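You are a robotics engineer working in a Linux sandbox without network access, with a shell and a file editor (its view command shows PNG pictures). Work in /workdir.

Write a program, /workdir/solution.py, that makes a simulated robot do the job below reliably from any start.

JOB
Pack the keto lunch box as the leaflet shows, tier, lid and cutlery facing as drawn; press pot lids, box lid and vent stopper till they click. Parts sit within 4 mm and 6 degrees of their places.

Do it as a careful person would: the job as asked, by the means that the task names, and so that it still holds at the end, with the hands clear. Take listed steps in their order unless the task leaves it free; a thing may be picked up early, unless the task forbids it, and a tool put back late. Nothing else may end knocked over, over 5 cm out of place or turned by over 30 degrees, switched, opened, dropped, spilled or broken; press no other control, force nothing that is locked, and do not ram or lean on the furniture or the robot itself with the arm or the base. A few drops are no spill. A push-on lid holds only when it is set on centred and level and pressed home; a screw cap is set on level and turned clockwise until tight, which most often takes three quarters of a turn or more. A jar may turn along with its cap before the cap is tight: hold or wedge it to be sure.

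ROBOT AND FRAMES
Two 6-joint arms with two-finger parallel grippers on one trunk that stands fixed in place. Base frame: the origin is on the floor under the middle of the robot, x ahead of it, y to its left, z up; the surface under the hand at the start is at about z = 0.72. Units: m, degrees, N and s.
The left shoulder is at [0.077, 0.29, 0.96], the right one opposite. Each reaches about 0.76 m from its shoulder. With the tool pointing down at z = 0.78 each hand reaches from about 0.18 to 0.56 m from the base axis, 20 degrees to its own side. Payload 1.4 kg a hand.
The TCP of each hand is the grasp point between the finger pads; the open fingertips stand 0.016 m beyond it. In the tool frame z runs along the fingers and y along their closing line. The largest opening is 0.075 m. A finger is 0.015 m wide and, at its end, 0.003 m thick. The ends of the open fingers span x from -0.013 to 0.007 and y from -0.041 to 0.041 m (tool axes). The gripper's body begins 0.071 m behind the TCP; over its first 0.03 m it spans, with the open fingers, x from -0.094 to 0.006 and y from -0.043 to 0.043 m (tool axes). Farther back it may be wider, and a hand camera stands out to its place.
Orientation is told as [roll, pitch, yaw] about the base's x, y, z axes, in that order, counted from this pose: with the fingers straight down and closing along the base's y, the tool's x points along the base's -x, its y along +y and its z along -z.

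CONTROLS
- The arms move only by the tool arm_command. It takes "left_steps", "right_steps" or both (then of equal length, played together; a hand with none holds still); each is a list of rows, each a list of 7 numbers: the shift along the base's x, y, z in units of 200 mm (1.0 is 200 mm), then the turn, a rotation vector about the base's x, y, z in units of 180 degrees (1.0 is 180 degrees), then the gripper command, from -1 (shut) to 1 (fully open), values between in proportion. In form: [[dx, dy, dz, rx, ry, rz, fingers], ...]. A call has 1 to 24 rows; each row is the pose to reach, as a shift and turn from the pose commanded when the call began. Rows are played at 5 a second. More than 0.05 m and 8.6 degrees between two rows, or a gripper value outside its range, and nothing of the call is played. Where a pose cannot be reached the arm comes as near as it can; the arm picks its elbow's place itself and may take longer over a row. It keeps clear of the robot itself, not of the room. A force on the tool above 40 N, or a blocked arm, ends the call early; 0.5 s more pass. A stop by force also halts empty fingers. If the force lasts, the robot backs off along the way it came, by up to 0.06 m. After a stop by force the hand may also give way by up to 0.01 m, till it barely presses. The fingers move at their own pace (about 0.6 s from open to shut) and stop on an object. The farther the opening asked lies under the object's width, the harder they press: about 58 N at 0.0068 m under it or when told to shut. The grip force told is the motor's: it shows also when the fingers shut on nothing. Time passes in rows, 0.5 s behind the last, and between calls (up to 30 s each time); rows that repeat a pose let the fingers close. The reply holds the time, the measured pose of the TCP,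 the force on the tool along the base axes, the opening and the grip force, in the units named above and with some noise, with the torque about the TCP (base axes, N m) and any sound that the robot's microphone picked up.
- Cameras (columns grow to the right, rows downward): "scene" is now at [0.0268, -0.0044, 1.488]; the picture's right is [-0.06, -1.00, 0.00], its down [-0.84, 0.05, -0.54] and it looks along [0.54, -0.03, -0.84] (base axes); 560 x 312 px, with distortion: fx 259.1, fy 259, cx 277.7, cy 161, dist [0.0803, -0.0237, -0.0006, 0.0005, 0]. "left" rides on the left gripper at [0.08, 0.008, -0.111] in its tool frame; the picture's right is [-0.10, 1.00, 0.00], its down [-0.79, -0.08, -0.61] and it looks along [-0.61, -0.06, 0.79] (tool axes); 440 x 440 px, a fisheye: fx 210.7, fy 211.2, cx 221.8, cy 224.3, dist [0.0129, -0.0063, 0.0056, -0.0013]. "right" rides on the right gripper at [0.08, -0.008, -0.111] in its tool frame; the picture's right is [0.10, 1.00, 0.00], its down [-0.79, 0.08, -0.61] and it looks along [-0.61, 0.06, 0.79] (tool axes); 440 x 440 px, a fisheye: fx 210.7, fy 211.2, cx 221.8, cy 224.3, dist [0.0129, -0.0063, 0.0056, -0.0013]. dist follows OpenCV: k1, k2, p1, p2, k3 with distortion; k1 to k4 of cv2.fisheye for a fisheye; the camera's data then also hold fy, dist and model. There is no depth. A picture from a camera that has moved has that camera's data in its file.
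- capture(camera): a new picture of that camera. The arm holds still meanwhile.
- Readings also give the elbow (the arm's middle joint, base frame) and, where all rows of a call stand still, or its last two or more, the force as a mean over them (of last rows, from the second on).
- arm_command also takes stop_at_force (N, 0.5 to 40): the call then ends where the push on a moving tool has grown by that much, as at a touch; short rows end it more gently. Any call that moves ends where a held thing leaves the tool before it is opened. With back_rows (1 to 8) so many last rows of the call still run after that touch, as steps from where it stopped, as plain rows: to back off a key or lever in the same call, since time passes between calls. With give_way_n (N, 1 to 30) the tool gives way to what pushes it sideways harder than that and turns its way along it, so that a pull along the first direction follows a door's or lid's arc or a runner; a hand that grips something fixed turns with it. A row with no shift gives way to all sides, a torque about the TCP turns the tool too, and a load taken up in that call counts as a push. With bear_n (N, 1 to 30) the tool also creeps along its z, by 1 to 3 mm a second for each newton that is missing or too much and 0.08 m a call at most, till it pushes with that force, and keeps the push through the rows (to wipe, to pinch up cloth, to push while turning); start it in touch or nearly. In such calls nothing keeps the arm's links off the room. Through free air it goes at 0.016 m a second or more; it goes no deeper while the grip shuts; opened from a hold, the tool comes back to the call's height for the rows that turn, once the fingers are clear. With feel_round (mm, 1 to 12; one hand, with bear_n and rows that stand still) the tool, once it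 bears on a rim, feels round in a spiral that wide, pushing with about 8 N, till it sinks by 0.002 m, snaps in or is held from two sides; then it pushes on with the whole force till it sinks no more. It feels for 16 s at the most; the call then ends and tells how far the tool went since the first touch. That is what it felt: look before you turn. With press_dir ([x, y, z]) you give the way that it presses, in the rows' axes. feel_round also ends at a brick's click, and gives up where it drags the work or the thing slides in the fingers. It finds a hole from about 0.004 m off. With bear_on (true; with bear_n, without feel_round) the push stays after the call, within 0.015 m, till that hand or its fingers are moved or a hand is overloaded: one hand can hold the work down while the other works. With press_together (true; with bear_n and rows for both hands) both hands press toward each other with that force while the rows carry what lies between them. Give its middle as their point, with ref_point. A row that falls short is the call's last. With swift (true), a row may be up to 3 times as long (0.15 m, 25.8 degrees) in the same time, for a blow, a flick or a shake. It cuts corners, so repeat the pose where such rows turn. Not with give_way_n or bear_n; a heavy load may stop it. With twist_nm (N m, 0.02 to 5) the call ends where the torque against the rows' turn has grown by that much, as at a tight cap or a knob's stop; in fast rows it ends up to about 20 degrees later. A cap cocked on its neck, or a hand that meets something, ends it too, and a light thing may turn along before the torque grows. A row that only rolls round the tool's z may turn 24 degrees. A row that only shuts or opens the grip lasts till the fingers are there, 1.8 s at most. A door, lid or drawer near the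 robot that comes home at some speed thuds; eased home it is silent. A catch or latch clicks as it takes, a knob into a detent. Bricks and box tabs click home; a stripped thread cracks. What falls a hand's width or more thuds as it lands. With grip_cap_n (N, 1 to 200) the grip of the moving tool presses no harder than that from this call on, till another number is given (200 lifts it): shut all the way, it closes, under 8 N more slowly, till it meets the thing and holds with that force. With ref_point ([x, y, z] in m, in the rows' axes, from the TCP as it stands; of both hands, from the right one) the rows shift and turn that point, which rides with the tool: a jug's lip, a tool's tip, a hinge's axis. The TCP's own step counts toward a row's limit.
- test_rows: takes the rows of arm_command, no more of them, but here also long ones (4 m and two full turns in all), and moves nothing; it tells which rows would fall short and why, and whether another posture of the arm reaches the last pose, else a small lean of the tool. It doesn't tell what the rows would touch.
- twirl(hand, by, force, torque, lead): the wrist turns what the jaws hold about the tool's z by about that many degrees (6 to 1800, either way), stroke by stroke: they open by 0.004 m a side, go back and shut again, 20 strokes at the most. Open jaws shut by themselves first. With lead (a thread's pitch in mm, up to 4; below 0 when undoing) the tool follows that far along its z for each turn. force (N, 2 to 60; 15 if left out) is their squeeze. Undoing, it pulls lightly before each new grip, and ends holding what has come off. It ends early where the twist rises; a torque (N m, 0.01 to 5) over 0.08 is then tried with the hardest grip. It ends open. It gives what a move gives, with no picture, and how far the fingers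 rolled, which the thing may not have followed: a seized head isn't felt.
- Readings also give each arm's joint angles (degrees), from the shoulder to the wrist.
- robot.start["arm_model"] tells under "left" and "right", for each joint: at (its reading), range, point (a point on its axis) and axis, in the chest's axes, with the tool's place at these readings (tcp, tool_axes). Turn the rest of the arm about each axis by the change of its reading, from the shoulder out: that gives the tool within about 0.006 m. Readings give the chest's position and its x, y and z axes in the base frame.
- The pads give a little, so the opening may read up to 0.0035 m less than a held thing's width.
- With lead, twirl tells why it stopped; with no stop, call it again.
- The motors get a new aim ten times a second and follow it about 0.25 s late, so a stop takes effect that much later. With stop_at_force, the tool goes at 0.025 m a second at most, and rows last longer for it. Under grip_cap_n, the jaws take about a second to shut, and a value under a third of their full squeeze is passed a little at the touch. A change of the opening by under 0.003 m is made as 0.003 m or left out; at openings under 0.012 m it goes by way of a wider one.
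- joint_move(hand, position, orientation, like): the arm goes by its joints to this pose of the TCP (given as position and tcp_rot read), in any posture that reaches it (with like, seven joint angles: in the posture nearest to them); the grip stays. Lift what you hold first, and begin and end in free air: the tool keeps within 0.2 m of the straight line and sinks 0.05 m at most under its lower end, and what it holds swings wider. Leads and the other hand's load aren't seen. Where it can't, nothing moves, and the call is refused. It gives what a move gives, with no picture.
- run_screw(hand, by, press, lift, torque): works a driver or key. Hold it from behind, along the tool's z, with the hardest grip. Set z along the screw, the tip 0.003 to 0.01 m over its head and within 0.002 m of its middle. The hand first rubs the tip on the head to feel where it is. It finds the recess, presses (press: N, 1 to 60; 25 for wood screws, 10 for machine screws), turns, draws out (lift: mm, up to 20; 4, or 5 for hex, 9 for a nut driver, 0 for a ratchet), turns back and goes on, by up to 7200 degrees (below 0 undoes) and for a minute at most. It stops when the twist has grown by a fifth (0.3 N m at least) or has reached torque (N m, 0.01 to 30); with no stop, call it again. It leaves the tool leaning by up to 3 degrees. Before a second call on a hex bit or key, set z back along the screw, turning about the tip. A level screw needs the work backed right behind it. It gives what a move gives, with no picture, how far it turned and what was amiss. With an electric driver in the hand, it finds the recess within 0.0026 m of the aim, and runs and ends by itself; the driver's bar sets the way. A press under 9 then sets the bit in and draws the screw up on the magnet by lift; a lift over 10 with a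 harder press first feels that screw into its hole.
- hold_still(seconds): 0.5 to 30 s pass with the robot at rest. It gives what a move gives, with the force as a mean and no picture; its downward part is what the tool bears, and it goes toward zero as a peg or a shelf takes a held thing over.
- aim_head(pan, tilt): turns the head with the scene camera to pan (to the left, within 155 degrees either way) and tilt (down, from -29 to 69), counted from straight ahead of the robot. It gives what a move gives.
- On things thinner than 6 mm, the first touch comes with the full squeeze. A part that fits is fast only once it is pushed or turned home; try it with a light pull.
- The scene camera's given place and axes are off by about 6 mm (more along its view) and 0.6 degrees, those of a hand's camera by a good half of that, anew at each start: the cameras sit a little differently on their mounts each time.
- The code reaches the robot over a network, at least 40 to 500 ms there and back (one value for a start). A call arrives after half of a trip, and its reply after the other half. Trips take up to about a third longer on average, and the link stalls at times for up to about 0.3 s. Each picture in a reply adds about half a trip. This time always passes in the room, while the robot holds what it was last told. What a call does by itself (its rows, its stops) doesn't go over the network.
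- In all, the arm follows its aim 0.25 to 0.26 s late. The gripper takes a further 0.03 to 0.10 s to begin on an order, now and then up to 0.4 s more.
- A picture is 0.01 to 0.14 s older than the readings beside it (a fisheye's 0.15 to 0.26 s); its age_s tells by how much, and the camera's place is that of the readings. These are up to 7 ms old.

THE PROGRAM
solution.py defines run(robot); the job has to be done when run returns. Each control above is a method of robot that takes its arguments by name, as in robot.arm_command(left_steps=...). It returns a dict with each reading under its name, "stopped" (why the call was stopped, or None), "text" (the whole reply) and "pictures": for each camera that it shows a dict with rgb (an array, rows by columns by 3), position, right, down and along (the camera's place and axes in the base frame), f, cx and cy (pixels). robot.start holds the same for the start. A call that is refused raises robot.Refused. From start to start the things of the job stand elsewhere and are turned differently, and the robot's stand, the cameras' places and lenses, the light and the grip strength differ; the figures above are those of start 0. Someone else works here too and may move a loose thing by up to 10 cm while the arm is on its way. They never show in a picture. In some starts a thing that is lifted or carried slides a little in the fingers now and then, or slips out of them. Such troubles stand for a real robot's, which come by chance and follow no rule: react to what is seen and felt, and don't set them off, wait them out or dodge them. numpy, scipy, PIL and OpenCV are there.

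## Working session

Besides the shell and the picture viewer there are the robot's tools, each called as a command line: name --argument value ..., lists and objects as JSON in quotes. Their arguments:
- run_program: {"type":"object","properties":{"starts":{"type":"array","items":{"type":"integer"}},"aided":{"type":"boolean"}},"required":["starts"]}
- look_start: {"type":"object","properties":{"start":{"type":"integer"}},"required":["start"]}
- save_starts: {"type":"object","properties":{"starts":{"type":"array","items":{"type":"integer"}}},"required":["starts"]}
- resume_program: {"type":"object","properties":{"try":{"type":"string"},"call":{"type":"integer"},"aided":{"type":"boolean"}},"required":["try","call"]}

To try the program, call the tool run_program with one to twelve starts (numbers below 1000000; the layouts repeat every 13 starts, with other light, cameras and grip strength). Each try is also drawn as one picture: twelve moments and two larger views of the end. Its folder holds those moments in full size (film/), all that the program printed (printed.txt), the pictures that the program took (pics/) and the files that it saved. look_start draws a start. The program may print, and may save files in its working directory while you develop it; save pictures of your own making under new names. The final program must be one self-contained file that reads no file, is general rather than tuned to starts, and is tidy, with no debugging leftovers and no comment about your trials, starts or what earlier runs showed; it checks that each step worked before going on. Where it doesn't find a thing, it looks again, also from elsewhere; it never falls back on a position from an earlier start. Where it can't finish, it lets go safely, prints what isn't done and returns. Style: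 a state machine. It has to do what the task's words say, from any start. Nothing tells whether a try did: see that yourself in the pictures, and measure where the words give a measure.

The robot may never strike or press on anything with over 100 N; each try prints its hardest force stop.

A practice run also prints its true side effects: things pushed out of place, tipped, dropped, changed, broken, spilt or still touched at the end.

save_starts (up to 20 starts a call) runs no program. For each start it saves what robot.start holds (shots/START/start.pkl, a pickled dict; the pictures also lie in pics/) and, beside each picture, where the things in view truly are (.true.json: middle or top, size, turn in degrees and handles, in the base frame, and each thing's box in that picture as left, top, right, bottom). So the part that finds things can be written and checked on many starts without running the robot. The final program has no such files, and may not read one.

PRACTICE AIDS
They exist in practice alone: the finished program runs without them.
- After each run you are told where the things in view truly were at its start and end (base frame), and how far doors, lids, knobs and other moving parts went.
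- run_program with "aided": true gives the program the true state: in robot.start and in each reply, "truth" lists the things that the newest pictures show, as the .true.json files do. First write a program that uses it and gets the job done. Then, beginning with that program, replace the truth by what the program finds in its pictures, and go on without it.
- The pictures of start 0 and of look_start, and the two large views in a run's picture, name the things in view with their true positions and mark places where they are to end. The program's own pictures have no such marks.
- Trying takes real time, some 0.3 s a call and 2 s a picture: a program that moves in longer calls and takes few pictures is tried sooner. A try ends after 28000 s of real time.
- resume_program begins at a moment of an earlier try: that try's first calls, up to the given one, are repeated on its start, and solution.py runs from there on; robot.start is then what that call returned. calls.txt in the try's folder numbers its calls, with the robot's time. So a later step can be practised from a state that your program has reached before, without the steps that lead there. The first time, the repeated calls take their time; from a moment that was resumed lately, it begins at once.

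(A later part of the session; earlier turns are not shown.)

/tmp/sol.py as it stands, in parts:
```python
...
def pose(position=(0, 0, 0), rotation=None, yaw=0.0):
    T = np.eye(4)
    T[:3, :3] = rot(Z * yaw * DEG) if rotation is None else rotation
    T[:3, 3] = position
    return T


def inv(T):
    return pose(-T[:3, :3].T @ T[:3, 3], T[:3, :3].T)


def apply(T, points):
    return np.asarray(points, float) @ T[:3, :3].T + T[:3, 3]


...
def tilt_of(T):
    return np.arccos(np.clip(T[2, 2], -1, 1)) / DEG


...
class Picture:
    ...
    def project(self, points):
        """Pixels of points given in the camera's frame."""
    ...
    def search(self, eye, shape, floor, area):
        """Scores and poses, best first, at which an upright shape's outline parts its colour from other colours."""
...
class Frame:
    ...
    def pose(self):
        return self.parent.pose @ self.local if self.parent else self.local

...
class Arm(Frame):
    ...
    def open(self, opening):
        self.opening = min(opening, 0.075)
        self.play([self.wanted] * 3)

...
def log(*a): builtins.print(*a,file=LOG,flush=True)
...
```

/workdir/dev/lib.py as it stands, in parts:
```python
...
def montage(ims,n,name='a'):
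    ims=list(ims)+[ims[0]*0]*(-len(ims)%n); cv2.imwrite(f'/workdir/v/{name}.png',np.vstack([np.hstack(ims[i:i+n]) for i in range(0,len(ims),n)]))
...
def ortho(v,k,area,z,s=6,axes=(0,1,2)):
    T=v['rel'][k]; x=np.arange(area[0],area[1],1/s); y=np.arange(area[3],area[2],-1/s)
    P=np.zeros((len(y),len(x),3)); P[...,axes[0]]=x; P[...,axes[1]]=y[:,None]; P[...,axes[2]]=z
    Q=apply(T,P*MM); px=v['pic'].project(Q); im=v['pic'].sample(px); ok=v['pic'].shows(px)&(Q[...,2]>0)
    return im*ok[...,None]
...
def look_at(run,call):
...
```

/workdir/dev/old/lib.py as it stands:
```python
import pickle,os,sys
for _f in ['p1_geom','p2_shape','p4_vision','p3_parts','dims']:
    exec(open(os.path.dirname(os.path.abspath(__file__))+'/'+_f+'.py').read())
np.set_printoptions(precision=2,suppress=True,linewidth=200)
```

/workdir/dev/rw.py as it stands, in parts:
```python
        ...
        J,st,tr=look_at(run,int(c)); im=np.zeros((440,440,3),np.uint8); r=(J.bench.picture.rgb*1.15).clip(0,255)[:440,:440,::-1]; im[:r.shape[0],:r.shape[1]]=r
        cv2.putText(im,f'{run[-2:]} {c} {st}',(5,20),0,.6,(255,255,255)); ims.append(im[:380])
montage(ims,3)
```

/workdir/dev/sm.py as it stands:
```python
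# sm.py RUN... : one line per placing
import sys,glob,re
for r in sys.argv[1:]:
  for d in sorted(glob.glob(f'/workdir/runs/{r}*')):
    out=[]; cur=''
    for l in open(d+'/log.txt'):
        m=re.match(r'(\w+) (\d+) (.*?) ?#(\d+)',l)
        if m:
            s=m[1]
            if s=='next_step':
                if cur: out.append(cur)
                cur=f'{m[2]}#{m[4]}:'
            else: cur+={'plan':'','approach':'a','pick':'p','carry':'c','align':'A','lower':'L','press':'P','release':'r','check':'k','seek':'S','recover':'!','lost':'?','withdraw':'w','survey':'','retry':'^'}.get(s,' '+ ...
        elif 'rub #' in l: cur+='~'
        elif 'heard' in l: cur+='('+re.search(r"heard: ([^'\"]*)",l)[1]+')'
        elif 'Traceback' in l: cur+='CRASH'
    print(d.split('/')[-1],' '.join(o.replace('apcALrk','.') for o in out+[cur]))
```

```bash
cd /workdir; python3 dev/sm.py 027; grep -n "^next_step 16" runs/027_start62/log.txt | head -3; awk '/^next_step 16/{f=1} f' runs/027_start62/log.txt | cut -c1-230 | grep -v glide | head -90
```

```text
027_start62 0#15:a 0#17:. 1#40:. 2#64:. 3#89:. 4#115:. 5#143:. 6#172:. 7#199:. 8#230:. 9#264:. 9#287:apcAL~P(snap)rk 10#321:. 10#347:apcALP(snap)rk 11#380:. 12#411:apcAL~rk 13#446:. 13#469:. 14#496:. 15#528:. 16#555:apc!?w 16#573:S 16#580: 16#580:S 16#587: 16#587:S 16#594: 16#594:S 16#614:S 16#635: give_up finish park
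027_start63 0#15:. 1#40:. 2#64:. 3#89:. 4#118:. 5#144:. 6#171:. 7#196:. 8#223:. 9#254:. 9#277:apcALP(snap)rk 10#312:. 10#336:apcALP(snap)rk 11#371:. 12#404:a 12#406:. 13#438:. 13#465:. 14#493:. 15#525:. 16#555:. 17#589:. 17#614:apcALP(snap)rk 18#649:apcALP(snap)rk 19#683:. 20#714:. 21#745: finish park
027_start64 0#15:. 1#39:. 2#63:. 3#90:. 4#120:ap 4#124:a 4#126:. 5#154:. 6#179:. 7#206:. 8#242:. 9#269:. 9#293:apcAL~P(snap)rk 10#326:. 10#349:apcALP(snap)rk 11#379:. 12#410:. 13#441:. 13#465:. 14#496:. 15#525:. 16#552:. 17#579:. 17#605:apcALP(snap)rk 18#642:apcALP(snap)rk 19#669:. 20#698:. 21#728: finish park
027_start65 0#15:. 1#38:. 2#64:. 3#91:. 4#118:. 5#143:. 6#172:. 7#203:. 8#233:. 9#270:. 9#294:apcAL~P(snap)rk 10#330:. 10#355:apcALP(snap)rk 11#388:. 12#420:. 13#454:. 13#478:. 14#511:ap 14#515:a 14#517:. 15#547:. 16#577:. 17#610:. 17#635:apcALP(snap)rk 18#674:apcALP(snap)rk 19#705:. 20#734:. 21#763: finish park
027_start66 0#15:. 1#38:. 2#62:. 3#87:. 4#114:. 5#139:. 6#164:. 7#193:. 8#218:. 9#247:. 9#270:apcAL~P(snap)rk 10#303:. 10#327:apcALP(snap)rk 11#362:. 12#393:. 13#424:. 13#448:. 14#475:. 15#501:. 16#531:. 17#560:. 17#585:apcALP(snap)rk 18#620:apcALP(snap)rk 19#647:. 20#676:. 21#708: finish park
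027_start67 0#15:. 1#42:. 2#67:. 3#91:. 4#117:. 5#144:. 6#170:. 7#197:. 8#225:. 9#254:. 9#277:apcALP(snap)rk 10#307:. 10#331:apcAL~P(snap)rk 11#364:apcAL~^ALrk 12#411:ap 12#416:. 13#446:. 13#473:. 14#502:. 15#529:. 16#558:. 17#589:. 17#612:apcALP(snap)rk 18#647:apcALP(snap)rk 19#676:. 20#708:. 21#741: finish park
027_start68 0#15:. 1#38:. 2#62:. 3#87:. 4#112:. 5#142:. 6#169:. 7#196:. 8#222:. 9#251:. 9#274:apcALP(snap)rk 10#305:. 10#328:apcALP(snap)rk 11#359:. 12#391:a 12#394:. 13#424:. 13#449:. 14#478:ap 14#482:a 14#484:. 15#511:. 16#540:. 17#570:. 17#595:apcALP(snap)rk 18#629:apcALP(snap)rk 19#657:. 20#686:. 21#717: finish park
027_start69 0#15:apc!?w 0#30:S 0#36:. 1#61:. 2#87:. 3#113:. 4#140:. 5#171:. 6#196:. 7#227:. 8#258:ap 8#263:. 9#298:. 9#323:apcALP(snap)rk 10#356:. 10#380:apcAL~P(snap)rk 11#414:. 12#446:apcAL~^ALrk 13#495:. 13#519:. 14#551:S 14#553:. 15#582:. 16#614:. 17#645:. 17#669:apcAL~P(snap)rk 18#708:apcALP(snap)rk 19#738:. 20#767:. 21#796: finish park
027_start70 0#15:a 0#18:a 0#21:. 1#45:. 2#75:. 3#105:. 4#131:. 5#160:. 6#186:. 7#211:. 8#243:. 9#272:. 9#298:apcALP(snap)rk 10#330:. 10#354:apcALP(snap)rk 11#386:. 12#418:a 12#421:. 13#452:. 13#476:. 14#503:. 15#528:ap 15#532:a 15#534:. 16#563:. 17#593:. 17#617:apcALP(snap)rk 18#652:apcALP(snap)rk 19#680:. 20#711:. 21#741: finish park
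027_start71 0#15:. 1#38:. 2#62:. 3#88:. 4#114:. 5#139:. 6#166:. 7#195:. 8#227:. 9#257:ap 9#261:a 9#263:apcAL~P(snap)rk 10#299:. 10#323:apcALP(snap)rk 11#358:. 12#396:. 13#427:. 13#450:. 14#479:. 15#507:. 16#535:. 17#568:. 17#593:apcALP(snap)rk 18#629:apcALP(snap)rk 19#658:. 20#687:. 21#719: finish park
027_start72 0#15:. 1#38:. 2#66:. 3#91:. 4#118:. 5#149:. 6#175:. 7#202:. 8#235:. 9#265:. 9#289:apcAL~P(snap)rk 10#323:. 10#348:apcALP(snap)rk 11#379:. 12#412:. 13#444:. 13#468:. 14#495:. 15#523:. 16#553:. 17#587:. 17#612:apcALP(snap)rk 18#648:apcALP(snap)rk 19#677:. 20#706:. 21#736: finish park
027_start73 0#15:. 1#41:. 2#65:. 3#92:. 4#120:a 4#122:. 5#151:. 6#176:. 7#203:. 8#228:. 9#261:. 9#284:apcAL~P(snap)rk 10#320:. 10#345:apcALP(snap)rk 11#376:. 12#406:. 13#440:. 13#463:. 14#493:. 15#522:. 16#549:. 17#578:. 17#602:apcALP(snap)rk 18#639:apcALP(snap)rk 19#670:. 20#702:. 21#735: finish park
642:next_step 16 olive cup #555 t=1757 real=2603
664:next_step 16 blueberry cup #573 t=1821 real=2668
669:next_step 16 blueberry cup #580 t=1837 real=2708
next_step 16 olive cup #555 t=1757 real=2603
plan 16 blueberry cup #555 t=1757 real=2603
  grasp right lean 40 yaw -20 -> -40 [ 616.7 -561.   755.8] [ 320.6 -451.1  824.9]
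approach 16 blueberry cup #555 t=1757 real=2611
  look #557 cam[0.7 0.5 0.3] | blueberry cup 68 0.87 d[ 0.  0. -0.][-0.  0.  0.]
pick 16 blueberry cup #557 t=1767 real=2620
  look #559 cam[-0.  -0.  -0.5] | blueberry cup 66 0.37 d[-1.2  1.8  0. ][-0.1 -0.1 -0. ]
    #563 {'grip_cap_n': 5} [] w 0.0506 g 5.2 F [-0.9, 0.1, 0.4]
    #564 {'grip_cap_n': 5} [] w 0.0506 g 6.2 F [-0.8, -0.4, -0.6]
  look #565 cam[ 0.4 -0.2 -0.2]
carry 16 blueberry cup #566 t=1801 real=2652
    #567 {} ['stopped in row 5 (right hand): the held thing left the tool; the commanded pose is now the measured one'] w 0.0353 g 0.0 F [-4.5, 1.5, -1.0]
recover 16 blueberry cup #567 t=1804 real=2654
lost 16 blueberry cup #570 t=1812 real=2661
withdraw 16 blueberry cup #570 t=1812 real=2661
next_step 16 blueberry cup #573 t=1821 real=2668
seek 16 blueberry cup #573 t=1821 real=2668
  look #575 cam[-0.1 -0.1  0.1]
  look #577 cam[ 0.1 -0.  -0.4]
  look #580 cam[ 0.2 -0.2 -0.2]
next_step 16 blueberry cup #580 t=1837 real=2708
plan 16 blueberry cup #580 t=1837 real=2708
  grasp right lean -14 yaw 8 -> -110 [ 621.5 -534.1  757.1] [311.7  44.6 748.9]
next_step 16 blueberry cup #580 t=1837 real=2715
seek 16 blueberry cup #580 t=1837 real=2715
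  look #582 cam[ 0.5 -0.1 -0.4]
  look #584 cam[ 0.2  0.1 -0.2]
  look #587 cam[0.4 0.2 0.2]
next_step 16 blueberry cup #587 t=1880 real=2773
plan 16 blueberry cup #587 t=1880 real=2773
  grasp right lean -14 yaw 9 -> -110 [ 629.7 -536.2  749.1] [311.7  44.6 748.9]
next_step 16 blueberry cup #587 t=1880 real=2782
seek 16 blueberry cup #587 t=1880 real=2782
  look #589 cam[-0.8 -0.6 -0.3]
  look #591 cam[-0.  -0.4 -0.2]
  look #594 cam[0.4 0.  0.1]
next_step 16 blueberry cup #594 t=1925 real=2848
plan 16 blueberry cup #594 t=1925 real=2848
  grasp right lean -14 yaw 9 -> -110 [ 640.4 -542.9  743.3] [311.7  44.6 748.9]
next_step 16 blueberry cup #594 t=1925 real=2854
seek 16 blueberry cup #594 t=1925 real=2854
  look #596 cam[-0.7 -0.6 -0.6]
  look #598 cam[-0.2 -0.5 -0.2]
  look #601 cam[0.6 0.7 0. ]
  look #603 cam
  look #605 cam[-0.1  0.1  0.2]
  look #607 cam[-0.1  1.  -0.3]
  look #609 cam[0.4 0.5 0.3]
  look #612 cam[0.  0.6 0.3]
  look #614 cam[ 0.3 -1.5  0.5]
next_step 16 blueberry cup #614 t=2010 real=2958
seek 16 blueberry cup #614 t=2010 real=2958
  look #617 cam[-0.8 -0.3  0.2]
  look #619 cam[-0.4 -0.4 -0.4]
  look #622 cam[-0.1 -0.5 -0.1]
  look #624 cam
  look #626 cam[ 0.1 -0.5 -0. ]
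  look #628 cam[-0.1  1.1  0.2]
  look #630 cam[ 0.6  0.6 -0. ]
  look #633 cam[-0.2  0.   0.2]
  look #635 cam[ 0.2 -1.3  0.4]
next_step 16 blueberry cup #635 t=2075 real=3044
give_up 16 blueberry cup #635 t=2075 real=3044
finish 16 blueberry cup #635 t=2075 real=3044
park 16 blueberry cup #635 t=2075 real=3044
```

View /workdir/runs/027_start62/film.png

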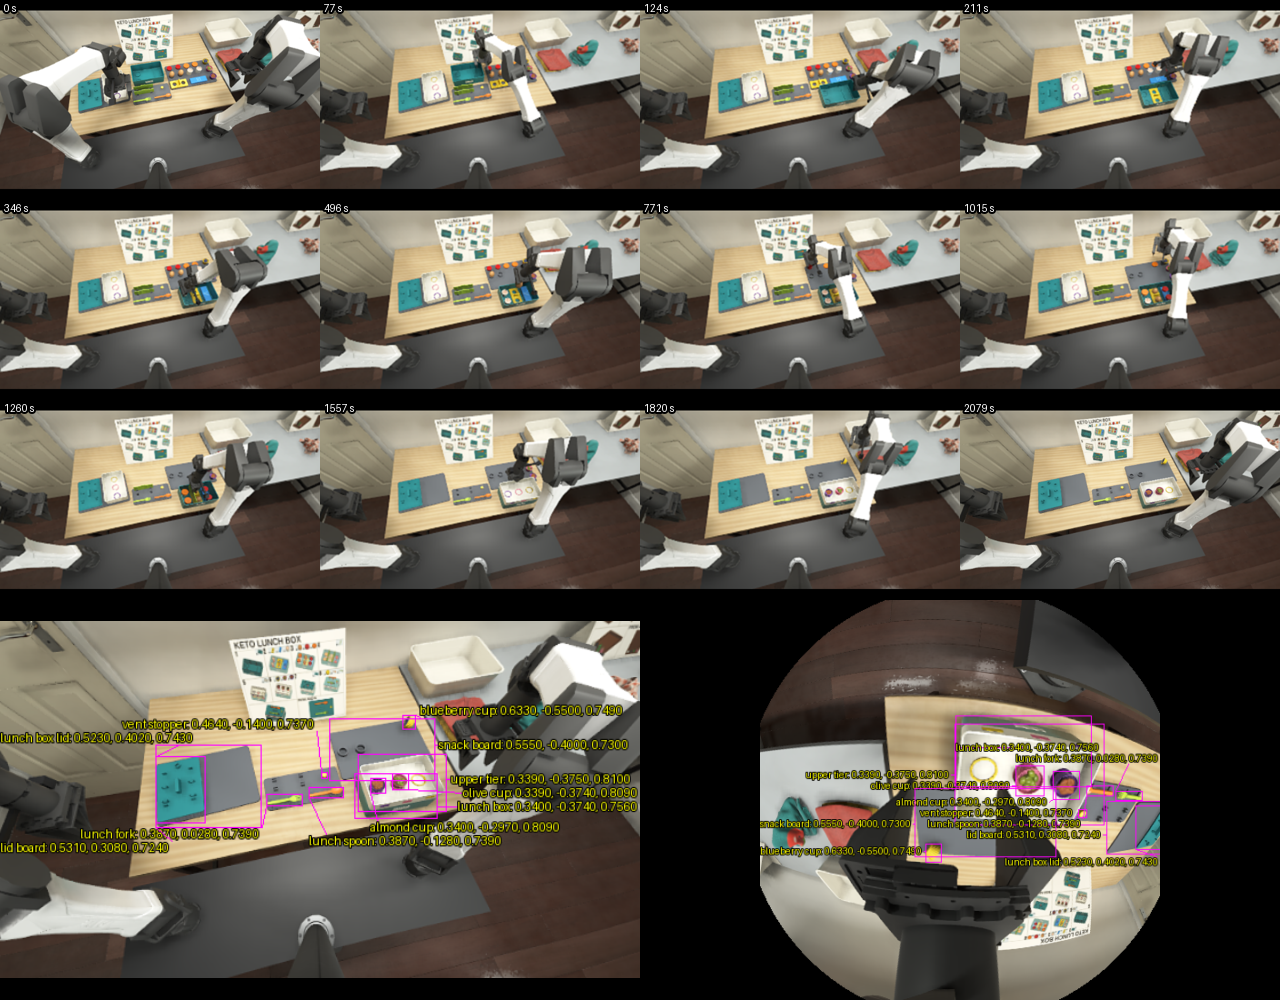

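```bash
cd /workdir && python3 - <<'E'
import cv2,numpy as np,glob
ims=[]
for c in (559,565,575,577,580,596):
    f=glob.glob(f'runs/027_start62/pics/{c:03d}_*.png')
    print(c,f)
    im=cv2.imread(f[0]); im=im[100:340,100:340]; ims.append(cv2.resize(im,None,fx=2,fy=2,interpolation=cv2.INTER_CUBIC))
cv2.imwrite('v/a.png',np.vstack([np.hstack(ims[:3]),np.hstack(ims[3:])]))
E
```

```text
559 []Traceback (most recent call last):
  File "<stdin>", line 6, in <module>
IndexError: list index out of range
```

View /workdir/v/a.png

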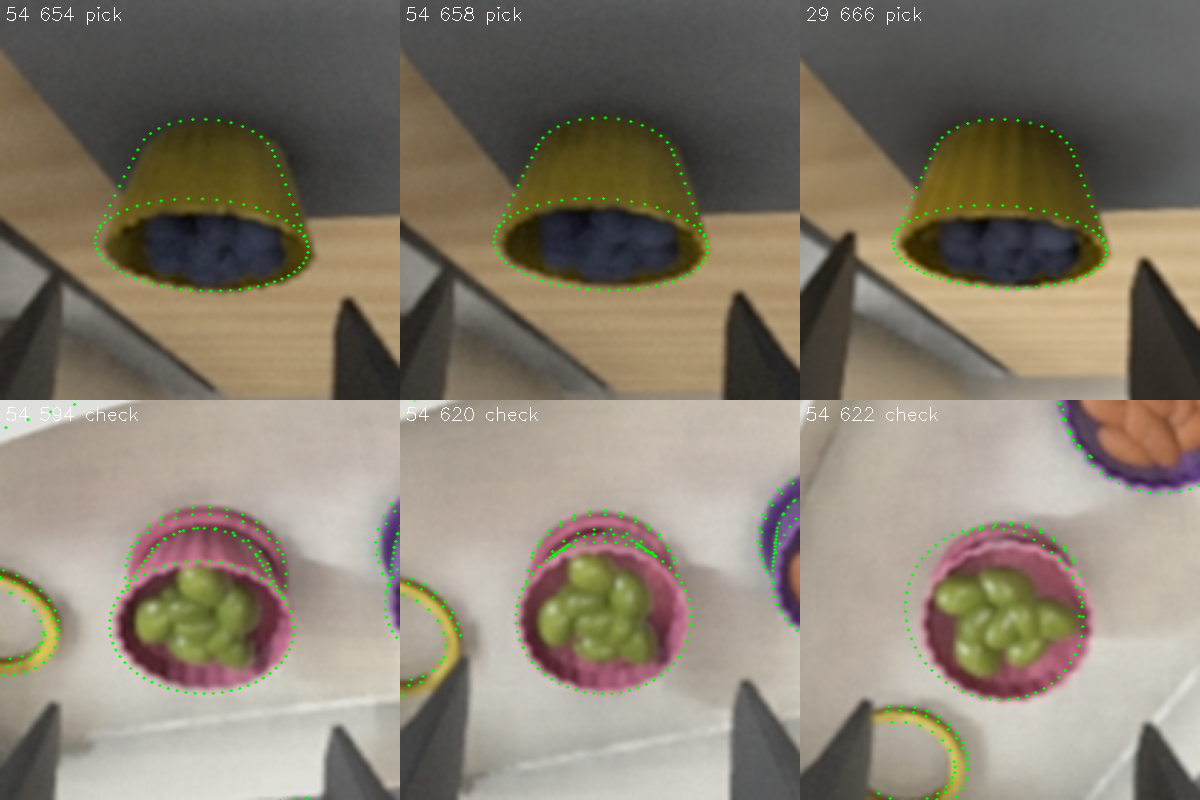

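```bash
cd /workdir && ls runs/027_start62/pics | tail -8; ls runs/027_start62/pics | wc -l; cd dev && timeout 200 python3 - <<'E'
from lib import *
ims=[]
for c in (557,559,565,575,577,580,582,596):
    J,st,_=look_at('027_start62',c); b=J.bench; t=J.thing
    p=b.picture; px=p.project(apply(inv(b.camera.pose),[.633,-.55,.749]))
    x,y=px.astype(int); im=np.pad(p.rgb[...,::-1]*1.3,((80,80),(80,80),(0,0)))[y:y+160,x:x+160].clip(0,255).astype(np.uint8)
    im=cv2.resize(im,None,fx=2.2,fy=2.2,interpolation=cv2.INTER_CUBIC); cv2.putText(im,f'{c} {st}',(5,15),0,.5,(255,255,255)); ims.append(im)
    print(c,t.known,t.position*1e3,tilt_of(t.pose),t.pose[:3,2])
montage(ims,4)
E
```

```text
688_right.json
688_right.png
690_right.json
690_right.png
693_left.json
693_left.png
695_left.json
695_left.png
434
557 True [ 621.34 -562.85  726.89] 0.53800838711971 [-0.    0.01  1.  ]
559 True [ 621.35 -562.83  726.88] 0.5332864254744456 [-0.    0.01  1.  ]
565 True [ 620.77 -560.7   726.93] 0.5905334350033912 [-0.01  0.01  1.  ]
575 False [ 601.15 -552.52  868.24] 2.839012769396252 [ 0.04 -0.02  1.  ]
577 False [ 601.15 -552.52  868.24] 2.839012769396252 [ 0.04 -0.02  1.  ]
580 False [ 601.15 -552.52  868.24] 2.839012769396252 [ 0.04 -0.02  1.  ]
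582 False [ 608.27 -559.76  751.92] 83.79677929261747 [0.59 0.8  0.11]
596 False [ 627.04 -568.11  736.37] 80.604785223186 [0.59 0.79 0.16]
```

View /workdir/v/a.png

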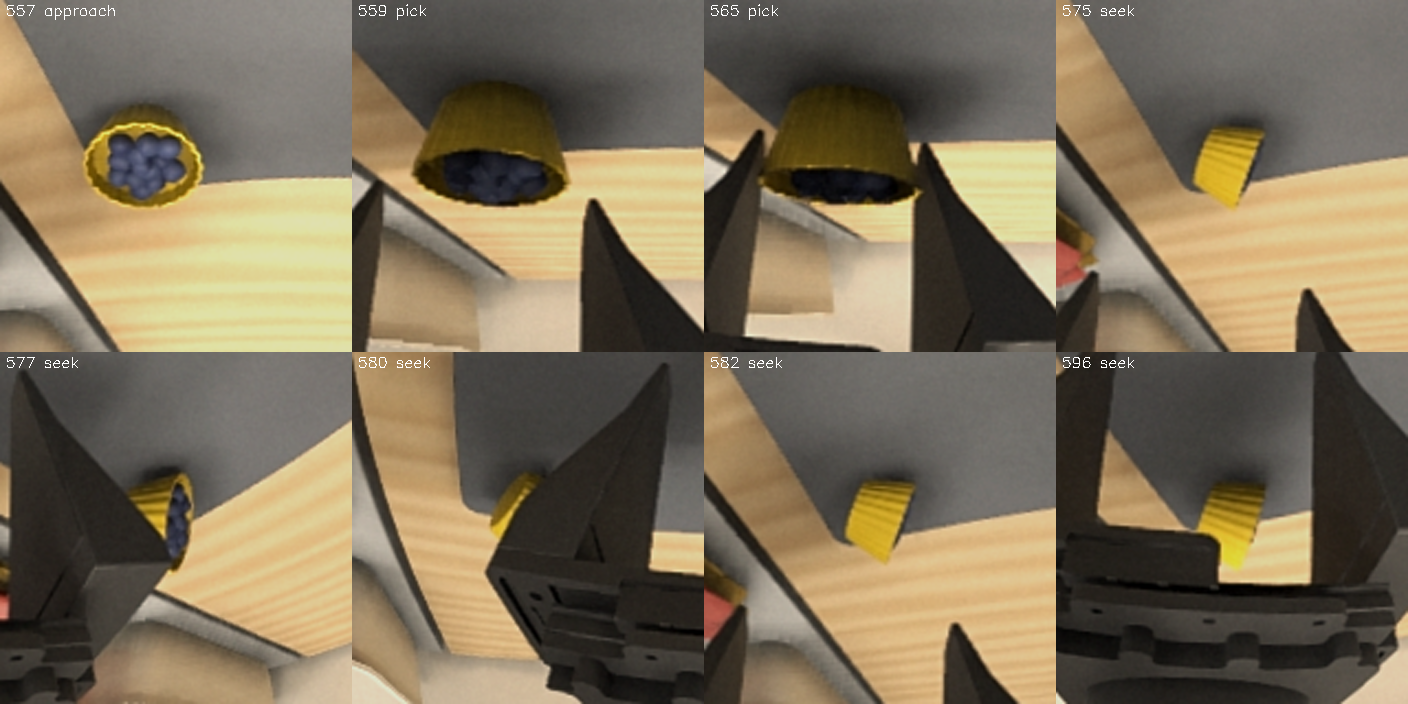

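```bash
cd /workdir && for d in runs/027_start*; do echo -n "${d: -2}: "; python3 - $d <<'E'
import sys,re
E={}
for l in open(sys.argv[1]+'/log.txt'):
    if l.startswith('  errors'):
        for k,v in re.findall(r'(\d+):([\d.]+)',l): E[int(k)]=float(v)
print(' '.join(f'{k}:{v:.2f}' for k,v in sorted(E.items()) if v>0.4))
E
done; cd dev; timeout 300 python3 - <<'E'
from lib import *
import re
ims=[]
for s in range(62,74):
    d=f'/workdir/runs/027_start{s}'; last=None; on=False
    for l in open(d+'/log.txt'):
        if l.startswith('check 12'): on=True
        elif l.startswith('next_step 13'): break
        elif on and l.startswith('  look'): last=int(re.search(r'#(\d+)',l)[1])
    J,st,_=look_at(f'027_start{s}',last); b=J.bench; box=J.root
    v=dict(rel=[inv(b.camera.pose)@box.pose],pic=b.picture); area=(-135,135,-90,90)
    im=(ortho(v,0,area,35,1.7)*1.25)[...,::-1].clip(0,255).astype(np.uint8).copy(); cv2.putText(im,str(s),(5,15),0,.6,(255,255,255)); ims.append(im)
montage(ims,3)
E
```

```text
62: 2:0.48
63: 8:0.71 14:0.49
64: 15:0.44
65: 1:0.42 8:0.57
66: 
67: 14:0.43
68: 
69: 2:0.42 8:0.61 19:0.44 20:0.51
70: 8:0.42 15:0.63
71: 8:0.51
72: 
73: 8:0.44
```

View /workdir/v/a.png

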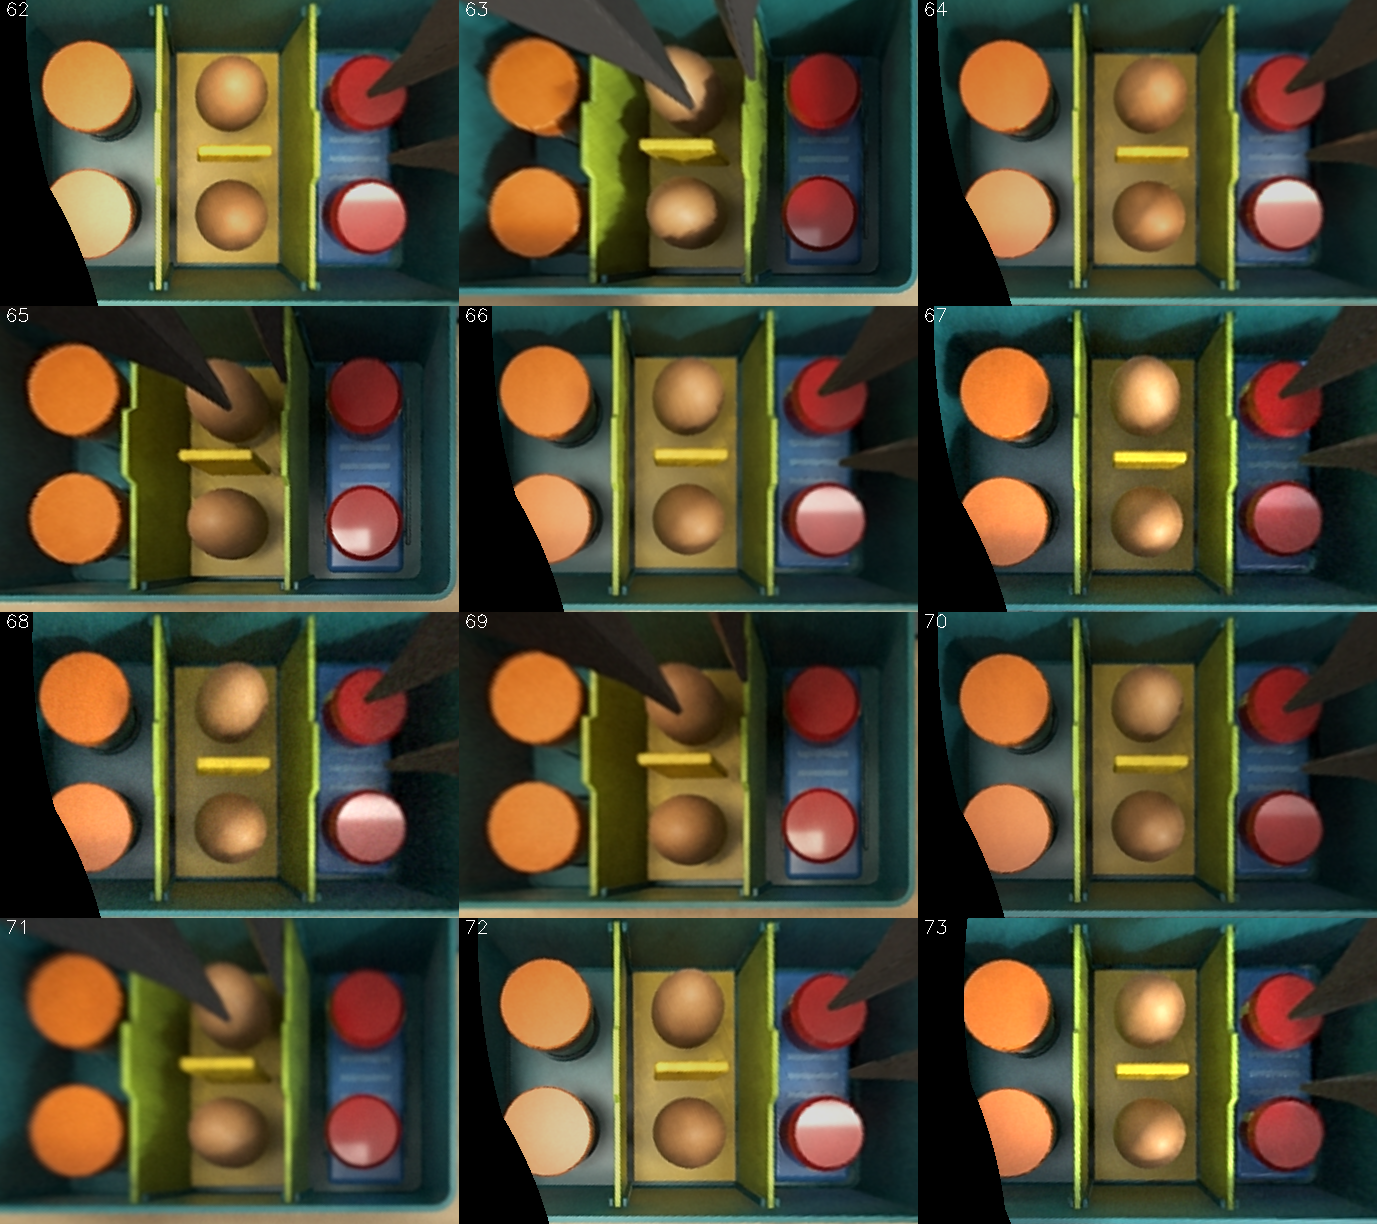

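```bash
cd /workdir && python3 - <<'E'
import glob,re,numpy as np
np.set_printoptions(precision=1,suppress=True,linewidth=200)
V=lambda s:np.array(s.split(),float)
for step in (7,8):
  print('step',step)
  for d in sorted(glob.glob('runs/027*')):
    st=None;R={};g=''
    for l in open(d+'/log.txt'):
        m=re.match(r'(\w+) (\d+) (.*?) ?#(\d+)',l)
        if m: st=m
        elif st and int(st[2])==step:
            if l.startswith('  grasp'): g=l.strip()[6:40]
            if l.startswith('  look') and 'off[' in l:
                o=re.search(r'off\[(.*?)\]\[(.*?)\]',l); R.setdefault(st[1],[]).append((V(o[1]),V(o[2])))
    print(d[-2:],g,'align',R['align'][-1][0][:2],'lower',*R['lower'][-1],'check',*[r[0][:2] for r in R['check']])
E
python3 dev/ck.py 026 9 | tail -16
```

```text
step 7
62 right lean 32 yaw 0 -> -20 [ 620.7 align [ 0.6 -0.2] lower [ 0.  -0.6 -0.2] [-0.1  0.3  0.1] check [-0.2 -0.3] [-0.4 -0.1]
63 right lean 24 yaw 0 -> -10 [ 631.8 align [-0.2  0.4] lower [-0.4  0.1  0.9] [-0.1  0.  -0.1] check [-0.9 -0.2] [-0.7  0.2]
64 right lean 32 yaw -0 -> -21 [ 642. align [-0.6  0.2] lower [-0.5 -0.9  0.1] [ 0.   0.1 -0. ] check [-1.3 -0.8] [-1.1 -0.5]
65 right lean 32 yaw 0 -> -20 [ 635.5 align [-0.2 -1.1] lower [0.4 0.1 0.1] [0.1 0.2 0.2] check [0.2 0.2] [0.2 0.5]
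66 right lean 32 yaw 0 -> -20 [ 631.6 align [ 0.9 -0.8] lower [ 0.3 -1.1  0.9] [-0.2 -0.  -0.3] check [ 0.6 -1. ] [ 0.8 -0.7]
67 right lean 32 yaw 0 -> -20 [ 638.  align [0.5 0.9] lower [-0.6  0.4  0.1] [ 0.1  0.4 -0.2] check [-0.7  0.4] [-0.8  0.7]
68 right lean 32 yaw 0 -> -20 [ 624.9 align [-0.2 -0.1] lower [-0.8 -1.1  0.2] [ 0.1  0.2 -0.1] check [-1.2 -0.8] [-1.3 -0.6]
69 right lean 24 yaw 0 -> -10 [ 618.9 align [-1.  -0.6] lower [-0.3  0.2 -0.2] [0.1 0.2 0.2] check [-0.4  0.4] [-0.5  0.7]
70 right lean 32 yaw -10 -> -20 [ 645 align [ 0.4 -1.3] lower [-0.   0.5 -0.2] [0.2 0.2 0.1] check [-0.6  0.8] [-0.5  1. ]
71 right lean 24 yaw 0 -> -10 [ 628.7 align [-0.4  0.4] lower [-0.1 -0.5  0.1] [0.  0.2 0.1] check [-0.3 -0.8] [-0.2 -0.5]
72 right lean 32 yaw 0 -> -20 [ 630.3 align [ 0.  -0.2] lower [-0.5 -1.7 -0.2] [-0.2  0.2  0.1] check [-1.  -1.7] [-1.2 -1.5]
73 right lean 24 yaw 0 -> -10 [ 594.7 align [-0.4 -0.7] lower [-0.7 -0.  -0. ] [ 0.1  0.  -0.1] check [-1.1 -0.1] [-1.   0.2]
step 8
62 right lean 28 yaw 10 -> -100 [ 620 align [0.8 0.4] lower [-0.7  0.9  0.8] [0.2 0.2 0. ] check [-0.3 -0.7] [-0.2 -0.9]
63 right lean 28 yaw 0 -> -100 [ 630. align [0.1 0.5] lower [-1.3  0.6 -0.7] [-0.1  0.5  0. ] check [-2.3 -0.9] [-2.6 -1.1] [-2.5 -1. ]
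64 right lean 36 yaw 10 -> -111 [ 642 align [-0.1 -1.3] lower [-0.5 -0.8  0.6] [-0.3  0.2  0.1] check [-1.5 -0.7] [-1.4 -0.7]
65 right lean 40 yaw 10 -> -110 [ 634 align [-0.5  0.1] lower [ 0.3 -0.8  0.5] [-0.1  0.3 -0.1] check [ 0.4 -2. ] [ 0.4 -2.1] [ 0.5 -2.1]
66 right lean 28 yaw 10 -> -100 [ 631 align [0.5 0.6] lower [-0.2 -0.  -0.3] [-0.   0.3  0.1] check [-0.7 -0.4] [-0.6 -0.4]
67 right lean 40 yaw -0 -> -110 [ 636 align [-0.2 -0.8] lower [-0.9 -0.4  0.2] [-0.1  0.3 -0.1] check [-1.7 -0. ] [-1.4 -0. ]
68 right lean 28 yaw 10 -> -100 [ 625 align [ 0.2 -1. ] lower [ 0.  -0.9 -0.1] [-0.   0.3 -0.3] check [-0.7 -1. ] [-0.6 -0.9]
69 right lean -4 yaw 110 -> 40 [ 590. align [-0.7 -0.2] lower [0.3 0.3 0.7] [ 0.2 -0.   0.1] check [-1.9 -0. ] [-2.2  0.3] [-2.2  0.4]
70 right lean 28 yaw 0 -> -100 [ 646. align [-0.2 -1. ] lower [-0.7 -0.5 -0.1] [-0.1  0.2 -0.1] check [-1.4 -1.2] [-1.4 -1.2]
71 right lean 28 yaw 10 -> -100 [ 630 align [-0.   0.7] lower [-1.3  0.2 -0.3] [ 0.1  0.3 -0.1] check [-1.9 -1.1] [-2.1 -1.3] [-2.  -1.2]
72 right lean 28 yaw 10 -> -100 [ 630 align [-1.1  0.2] lower [-0.5  0.1  0.2] [-0.1  0.1 -0.1] check [-0.7 -1. ] [-0.8 -1.1]
73 right lean -4 yaw -110 -> 40 [ 591 align [1.2 0.2] lower [ 0.4 -0.2 -0.8] [-0.6  0.  -0.1] check [1.3 0.1] [ 1.4 -0.2]
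61 2 ice pack #121 0.75 err [ 0.8  0.1 -2.4] tilt 0.1 / 6 off [ 2.2  2.  -0.1] [-0. -0.  0.]
61 2 ice pack #180 0.66 err [-0.1  0.  -2.1] tilt 0.1 / 6 off [ 2.2 -1.5 -0. ] [-0.1 -0.   0.4]
61 7 cheese #309 0.2 err [ 0.2 -0.3 -1.8] tilt 0.2 / 6 off [0.7 0.4 0. ] [0.1 0.1 0.1]
61 8 cheese #341 0.48 err [ 0.  -1.2 -1.6] tilt 0.4 / 6 off [ 0.3 -1.9  0. ] [0.  0.3 0.3]
cradle         12 mean [-1.1  0.3  0.4 -0.2 -0.5 -0.1  0.1  0. ] sd [6.1 1.4 0.1 0.3 0.6 0.  0.1 0. ]
ice pack       18 mean [ 5.8 -0.1 -5.9  1.3 -0.4 -0.1  0.2  7.9] sd [13.2  0.8 13.   1.6  2.6  0.1  0.1 12.2]
pot            22 mean [-0.1 -0.   0.7 -0.5  0.1 -0.1  0.1  0. ] sd [0.7 0.4 0.1 0.4 0.5 0.1 0.1 0. ]
egg            22 mean [-0.2  0.1 -0.2  0.1  0.1  0.   0.2  0.6] sd [0.9 0.5 0.5 0.3 0.2 0.  0.1 0.8]
cheese         23 mean [-0.5 -0.3  0.3 -0.2 -0.6 -0.   0.2  3.9] sd [2.1 0.7 2.6 1.1 1.  0.1 0.1 6.1]
divider        20 mean [-0.5 -0.2  1.2 -0.5  0.1  0.   0.2  0. ] sd [0.8 0.5 0.3 0.5 0.4 0.  0.1 0. ]
tier           10 mean [ 0.   0.2  1.2  0.3 -0.1  0.   0.1  0. ] sd [0.4 0.5 0.2 0.2 0.5 0.1 0.1 0. ]
almond cup     10 mean [ 0.3  0.1  0.4 -0.   0.  -0.3  0.3  0. ] sd [0.5 0.4 0.4 0.8 0.4 0.1 0.1 0. ]
olive cup      12 mean [-0.   0.4  1.4 -0.2  0.1  0.7  2.7  0. ] sd [0.5 0.5 1.6 1.8 0.4 1.7 4.7 0. ]
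blueberry cup  10 mean [ 0.6 -0.7  0.8 -0.1 -0.4 -0.2  0.2  0. ] sd [0.6 0.6 0.3 0.5 0.5 0.1 0.  0. ]
spoon          10 mean [-0.4  0.1  1.  -0.3 -0.5 -0.1  0.3  0. ] sd [0.3 0.7 0.2 0.9 0.3 0.  0.1 0. ]
fork           10 mean [-0.1  0.3  0.6 -0.2 -0.2 -0.   0.3  0. ] sd [0.2 0.5 0.3 0.8 0.5 0.  0.1 0. ]
```

```bash
cd /workdir && python3 dev/sm.py 024_start40 024_start47 024_start45 025 023_start37 026_start53| cut -c1-400; for s in 40 47; do awk '/^lost/{f=1} f{print; n++} n>22{exit}' runs/024_start$s/log.txt | grep -v glide | cut -c1-200; done; awk '/^carry 0/{f=1} f{print; n++} n>12{exit}' runs/027_start69/log.txt | cut -c1-200; ls dev
```

```text
024_start40 0#15:. 1#38:. 2#68:. 3#96:apc!?w 3#112:S 3#114:. 4#148:. 5#175:. 6#205:. 7#236:. 8#265:. 9#294:. 9#318:apcAL~P(snap)rk 10#358:ap 10#363:a 10#365:. 10#388:apcALP(snap)rk 11#423:. 12#454:. 13#485:. 13#509:. 14#537:S 14#539:. 15#568:. 16#600:apcAL~rk 17#632:. 17#656:apcALP(snap)rk 18#693:apcALP(snap)rk 19#723:. 20#753:. 21#786: finish park
024_start47 0#15:. 1#40:. 2#66:. 3#91:. 4#117:apc!?w 4#135:S 4#138:. 5#166:. 6#195:. 7#221:. 8#247:. 9#275:. 9#297:apcALP(snap)rk 10#328:. 10#351:apcAL~P(snap)rk 11#387:. 12#418: 12#418:S 12#421: 12#421:S 12#423: 12#423:S 12#425: 12#425:S 12#427: 12#427: give_up 13#427:. 13#451:. 14#478:. 15#505:. 16#532:. 17#564:. 17#587:apcALP(snap)rk 18#622:apcALP(snap)rk 19#650:. 20#681:. 21#709: finish park
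024_start45 0#15:apc!?w 0#33:S 0#35:a 0#37:ap 0#41:a 0#43:S 0#51:a 0#53:S 0#55:ap 0#59: give_up finish park
025_start45 0#33:S 0#39:. 1#63:S 1#69:. 2#96:.
023_start37 0#15:. 1#38:. 2#62:. 3#93:. 4#121:. 5#152:. 6#182:. 7#209:. 8#238:. 9#266:. 9#288:apcALP(snap)rk 10#319:. 10#342:apcALP(snap)rk 11#374:. 12#403:. 13#434:. 13#459:. 14#489:. 15#518:. 16#548:. 17#578:apc!?w 17#594:S 17#596:apc!?w 17#611:S 17#613:. 17#638:apcALP(snap)rk 18#675:apcALP^ALP^ALP^ALPrk 18#769:ap^ALP^ALP^ALP^ALPr(snap)k 19#861:. 20#893:. 21#923: finish park
026_start53 0#15:apc!?w 0#32:S 0#39:. 1#63:. 2#90:. 2#119:ap^ALrk 3#148:. 4#176:. 5#207:. 6#236:. 7#266:apcAL~rk 8#300:apc!?w 8#324:S 8#326:apcAL~rk 9#362:. 9#387:apcAL~P(snap)rk 10#425:. 10#449:apcALP(snap)rk 11#482:. 12#515:apcA^ALrk 13#554:. 13#578:. 14#609:. 15#639:. 16#668:. 17#701:apc!?w 17#718:S 17#724:. 17#747:apcA^ALP(snap)rk 18#789:apcALP(snap)rk 19#818:. 20#855:. 21#890: finish park
lost 3 pot #109 t=361 real=608
withdraw 3 pot #109 t=361 real=608
next_step 3 pot #112 t=369 real=616
seek 3 pot #112 t=369 real=616
  look #114 cam[-0.2 -0.9  0.5]
next_step 3 pot #114 t=371 real=620
plan 3 pot #114 t=371 real=620
  grasp right lean 24 yaw -10 -> 10 [ 552.8 -387.1  766.1] [ 369.2 -299.9  762.5]
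approach 3 pot #114 t=371 real=629
  look #116 cam[-0.4 -1.1  0.3] | pot 71 0.92 d[-0.1 -0.   0.1][-0. -0.  0.] | err[2.9 0.5 0.3] tilt 0.0/0
pick 3 pot #116 t=382 real=639
  look #118 cam[0.  0.  0.5] | pot 72 0.81 d[ 0.1 -0.  -0.1][-0. -0.  0.] | err[3.  0.5 0.1] tilt 0.1/0
    #120 {'grip_cap_n': 12} [] w 0.0428 g 9.7 F [-3.5, 0.2, 0.2]
    #121 {'grip_cap_n': 12} [] w 0.0428 g 10.0 F [-1.7, 1.0, -0.1]
  look #122 cam[-0.4  0.1 -0.1] | err[ 3.3  0.5 -0.1] tilt 0.4/0
carry 3 pot #123 t=406 real=666
  look #125 cam[0.2 0.3 0.8] | pot 47 0.80 d[ 0. -0. -0.][ 0. -0.  0.] | err[3.4 1.4 0.7] tilt 2.7/2 | off[ 137.2 -139.2   81.6][  0.9   2.4 -19.8] lift 82.1 Fz -2.8 w 42.8
  look #127 cam[ 0.1 -0.7  0.9] | box 112 0.80 d[-0.1 -0.2  0. ][-0.  0. -0.] | pot 47 0.82 d[-0.  0.  0.][0. 0. 0.] | err[ 3.1  0.7 -0. ] tilt 1.0/1 | off[-0.5 -2.8 95.4][ 0.1  0.9 -1.3] lift 95.7 Fz
lost 4 pot #132 t=423 real=679
withdraw 4 pot #132 t=423 real=679
next_step 4 pot #135 t=432 real=688
seek 4 pot #135 t=432 real=688
  look #138 cam[-0.3 -0.6 -0.2]
next_step 4 pot #138 t=439 real=697
plan 4 pot #138 t=439 real=697
  grasp right lean -4 yaw -130 -> -50 [ 541.2 -488.8  765.7] [ 258.  -299.8  762.6]
approach 4 pot #138 t=439 real=704
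  look #141 cam[ 0.1  0.8 -0.1] | pot 71 0.89 d[-0.4  0.1  0. ][-0.  0.  0.] | err[-1.5 -2.7 -0.1] tilt 0.0/0
pick 4 pot #141 t=453 real=718
  look #143 cam[ 0.   0.1 -0.1] | pot 71 0.90 d[-0.  -0.  -0.1][-0.  0.  0.] | err[-1.5 -2.7 -0.2] tilt 0.0/0
    #146 {'grip_cap_n': 12} [] w 0.0429 g 14.4 F [0.3, -0.4, 0.8]
    #147 {'grip_cap_n': 12} [] w 0.0426 g 14.1 F [0.9, -1.0, 0.4]
  look #148 cam[-0.4  0.2 -0.4] | err[-1.2 -2.1 -0.3] tilt 0.1/1
carry 4 pot #149 t=482 real=755
  look #151 cam[0.4 1.  0.3] | pot 59 0.91 d[0. 0. 0.][ 0. -0.  0.] | err[-0.9 -2.3  0.2] tilt 2.2/1 | off[-132.7 -305.3   78.5][  1.9   0.9 -80. ] lift 78.3 Fz -1.8 w 42.6
  look #153 cam[-0.1 -0.1 -0.1] | box 131 0.80 d[ 0.  -0.1  0. ][-0. -0. -0.] | pot 59 0.86 d[0. 0. 0.][-0.  0.  0.] | err[-2.  -2.7 -0.3] tilt 1.1/1 | off[ 0.2  0.7 90. ][ 0.9 -0.4 -0.9] lift 90.3 Fz
carry 0 box #23 t=80 real=189
    #24 {} ['stopped in row 6 (right hand): the held thing left the tool; the commanded pose is now the measured one'] w 0.0 g 41.3 F [0.1, -0.7, 0.4]
recover 0 box #24 t=83 real=193
    glide #27 miss [1.6 0.5 2. ][-0.1 -0.4  0.3] bias [0. 0. 0.][0. 0. 0.] F [-5.6, -1.2, -3.4]
lost 0 box #27 t=91 real=201
withdraw 0 box #27 t=91 real=201
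    glide #29 miss [13.8  3.5 15.1][ 1.  -3.7 -0.3] bias [0. 0. 0.][0. 0. 0.] F [0.8, -0.4, 1.9]
next_step 0 box #30 t=99 real=210
seek 0 box #30 t=99 real=210
  look #32 cam[-0.5 -1.2 -1.1]
  look #34 cam[ 0.7 -1.1  0.2]
  look #36 cam[-0.1  0.4  0.1]
next_step 0 box #36 t=122 real=292
D1.pkl
D2.pkl
ba.py
ba2.pkl
ba3.py
build.sh
ck.py
cmp.py
crop.py
ex_dither.py
ex_geo.py
ex_press.py
ex_probe.py
ex_side.py
fit1.py
gal.py
gl.py
hand.py
hook.py
leaf.npy
lg.sh
lib.py
mk.py
mkparts.py
mkviews.py
mock.py
moved.py
ms.py
mv.py
old
opt.py
ov.py
parts_t.txt
plans.py
probe.pkl
raw.py
rck.py
rck.sh
reg.py
reg2.py
reg3.py
rel.py
rw.py
sm.py
t1.py
t10.py
t11.py
t12.py
t13.py
t14.py
t15.py
t16.py
t17.py
t2.py
t20.py
t21.py
t22.py
t23.py
t24.py
t3.py
t30.py
t31.py
t32.py
t33.py
t34.py
t35.py
t36.py
t37.py
t38.py
t39.py
t4.py
t47.py
t5.py
t50.py
t51.py
t6.py
t60.py
t61.py
t62.py
t7.py
t8.py
t9.py
views.pkl
zoom.py
zz.py
```

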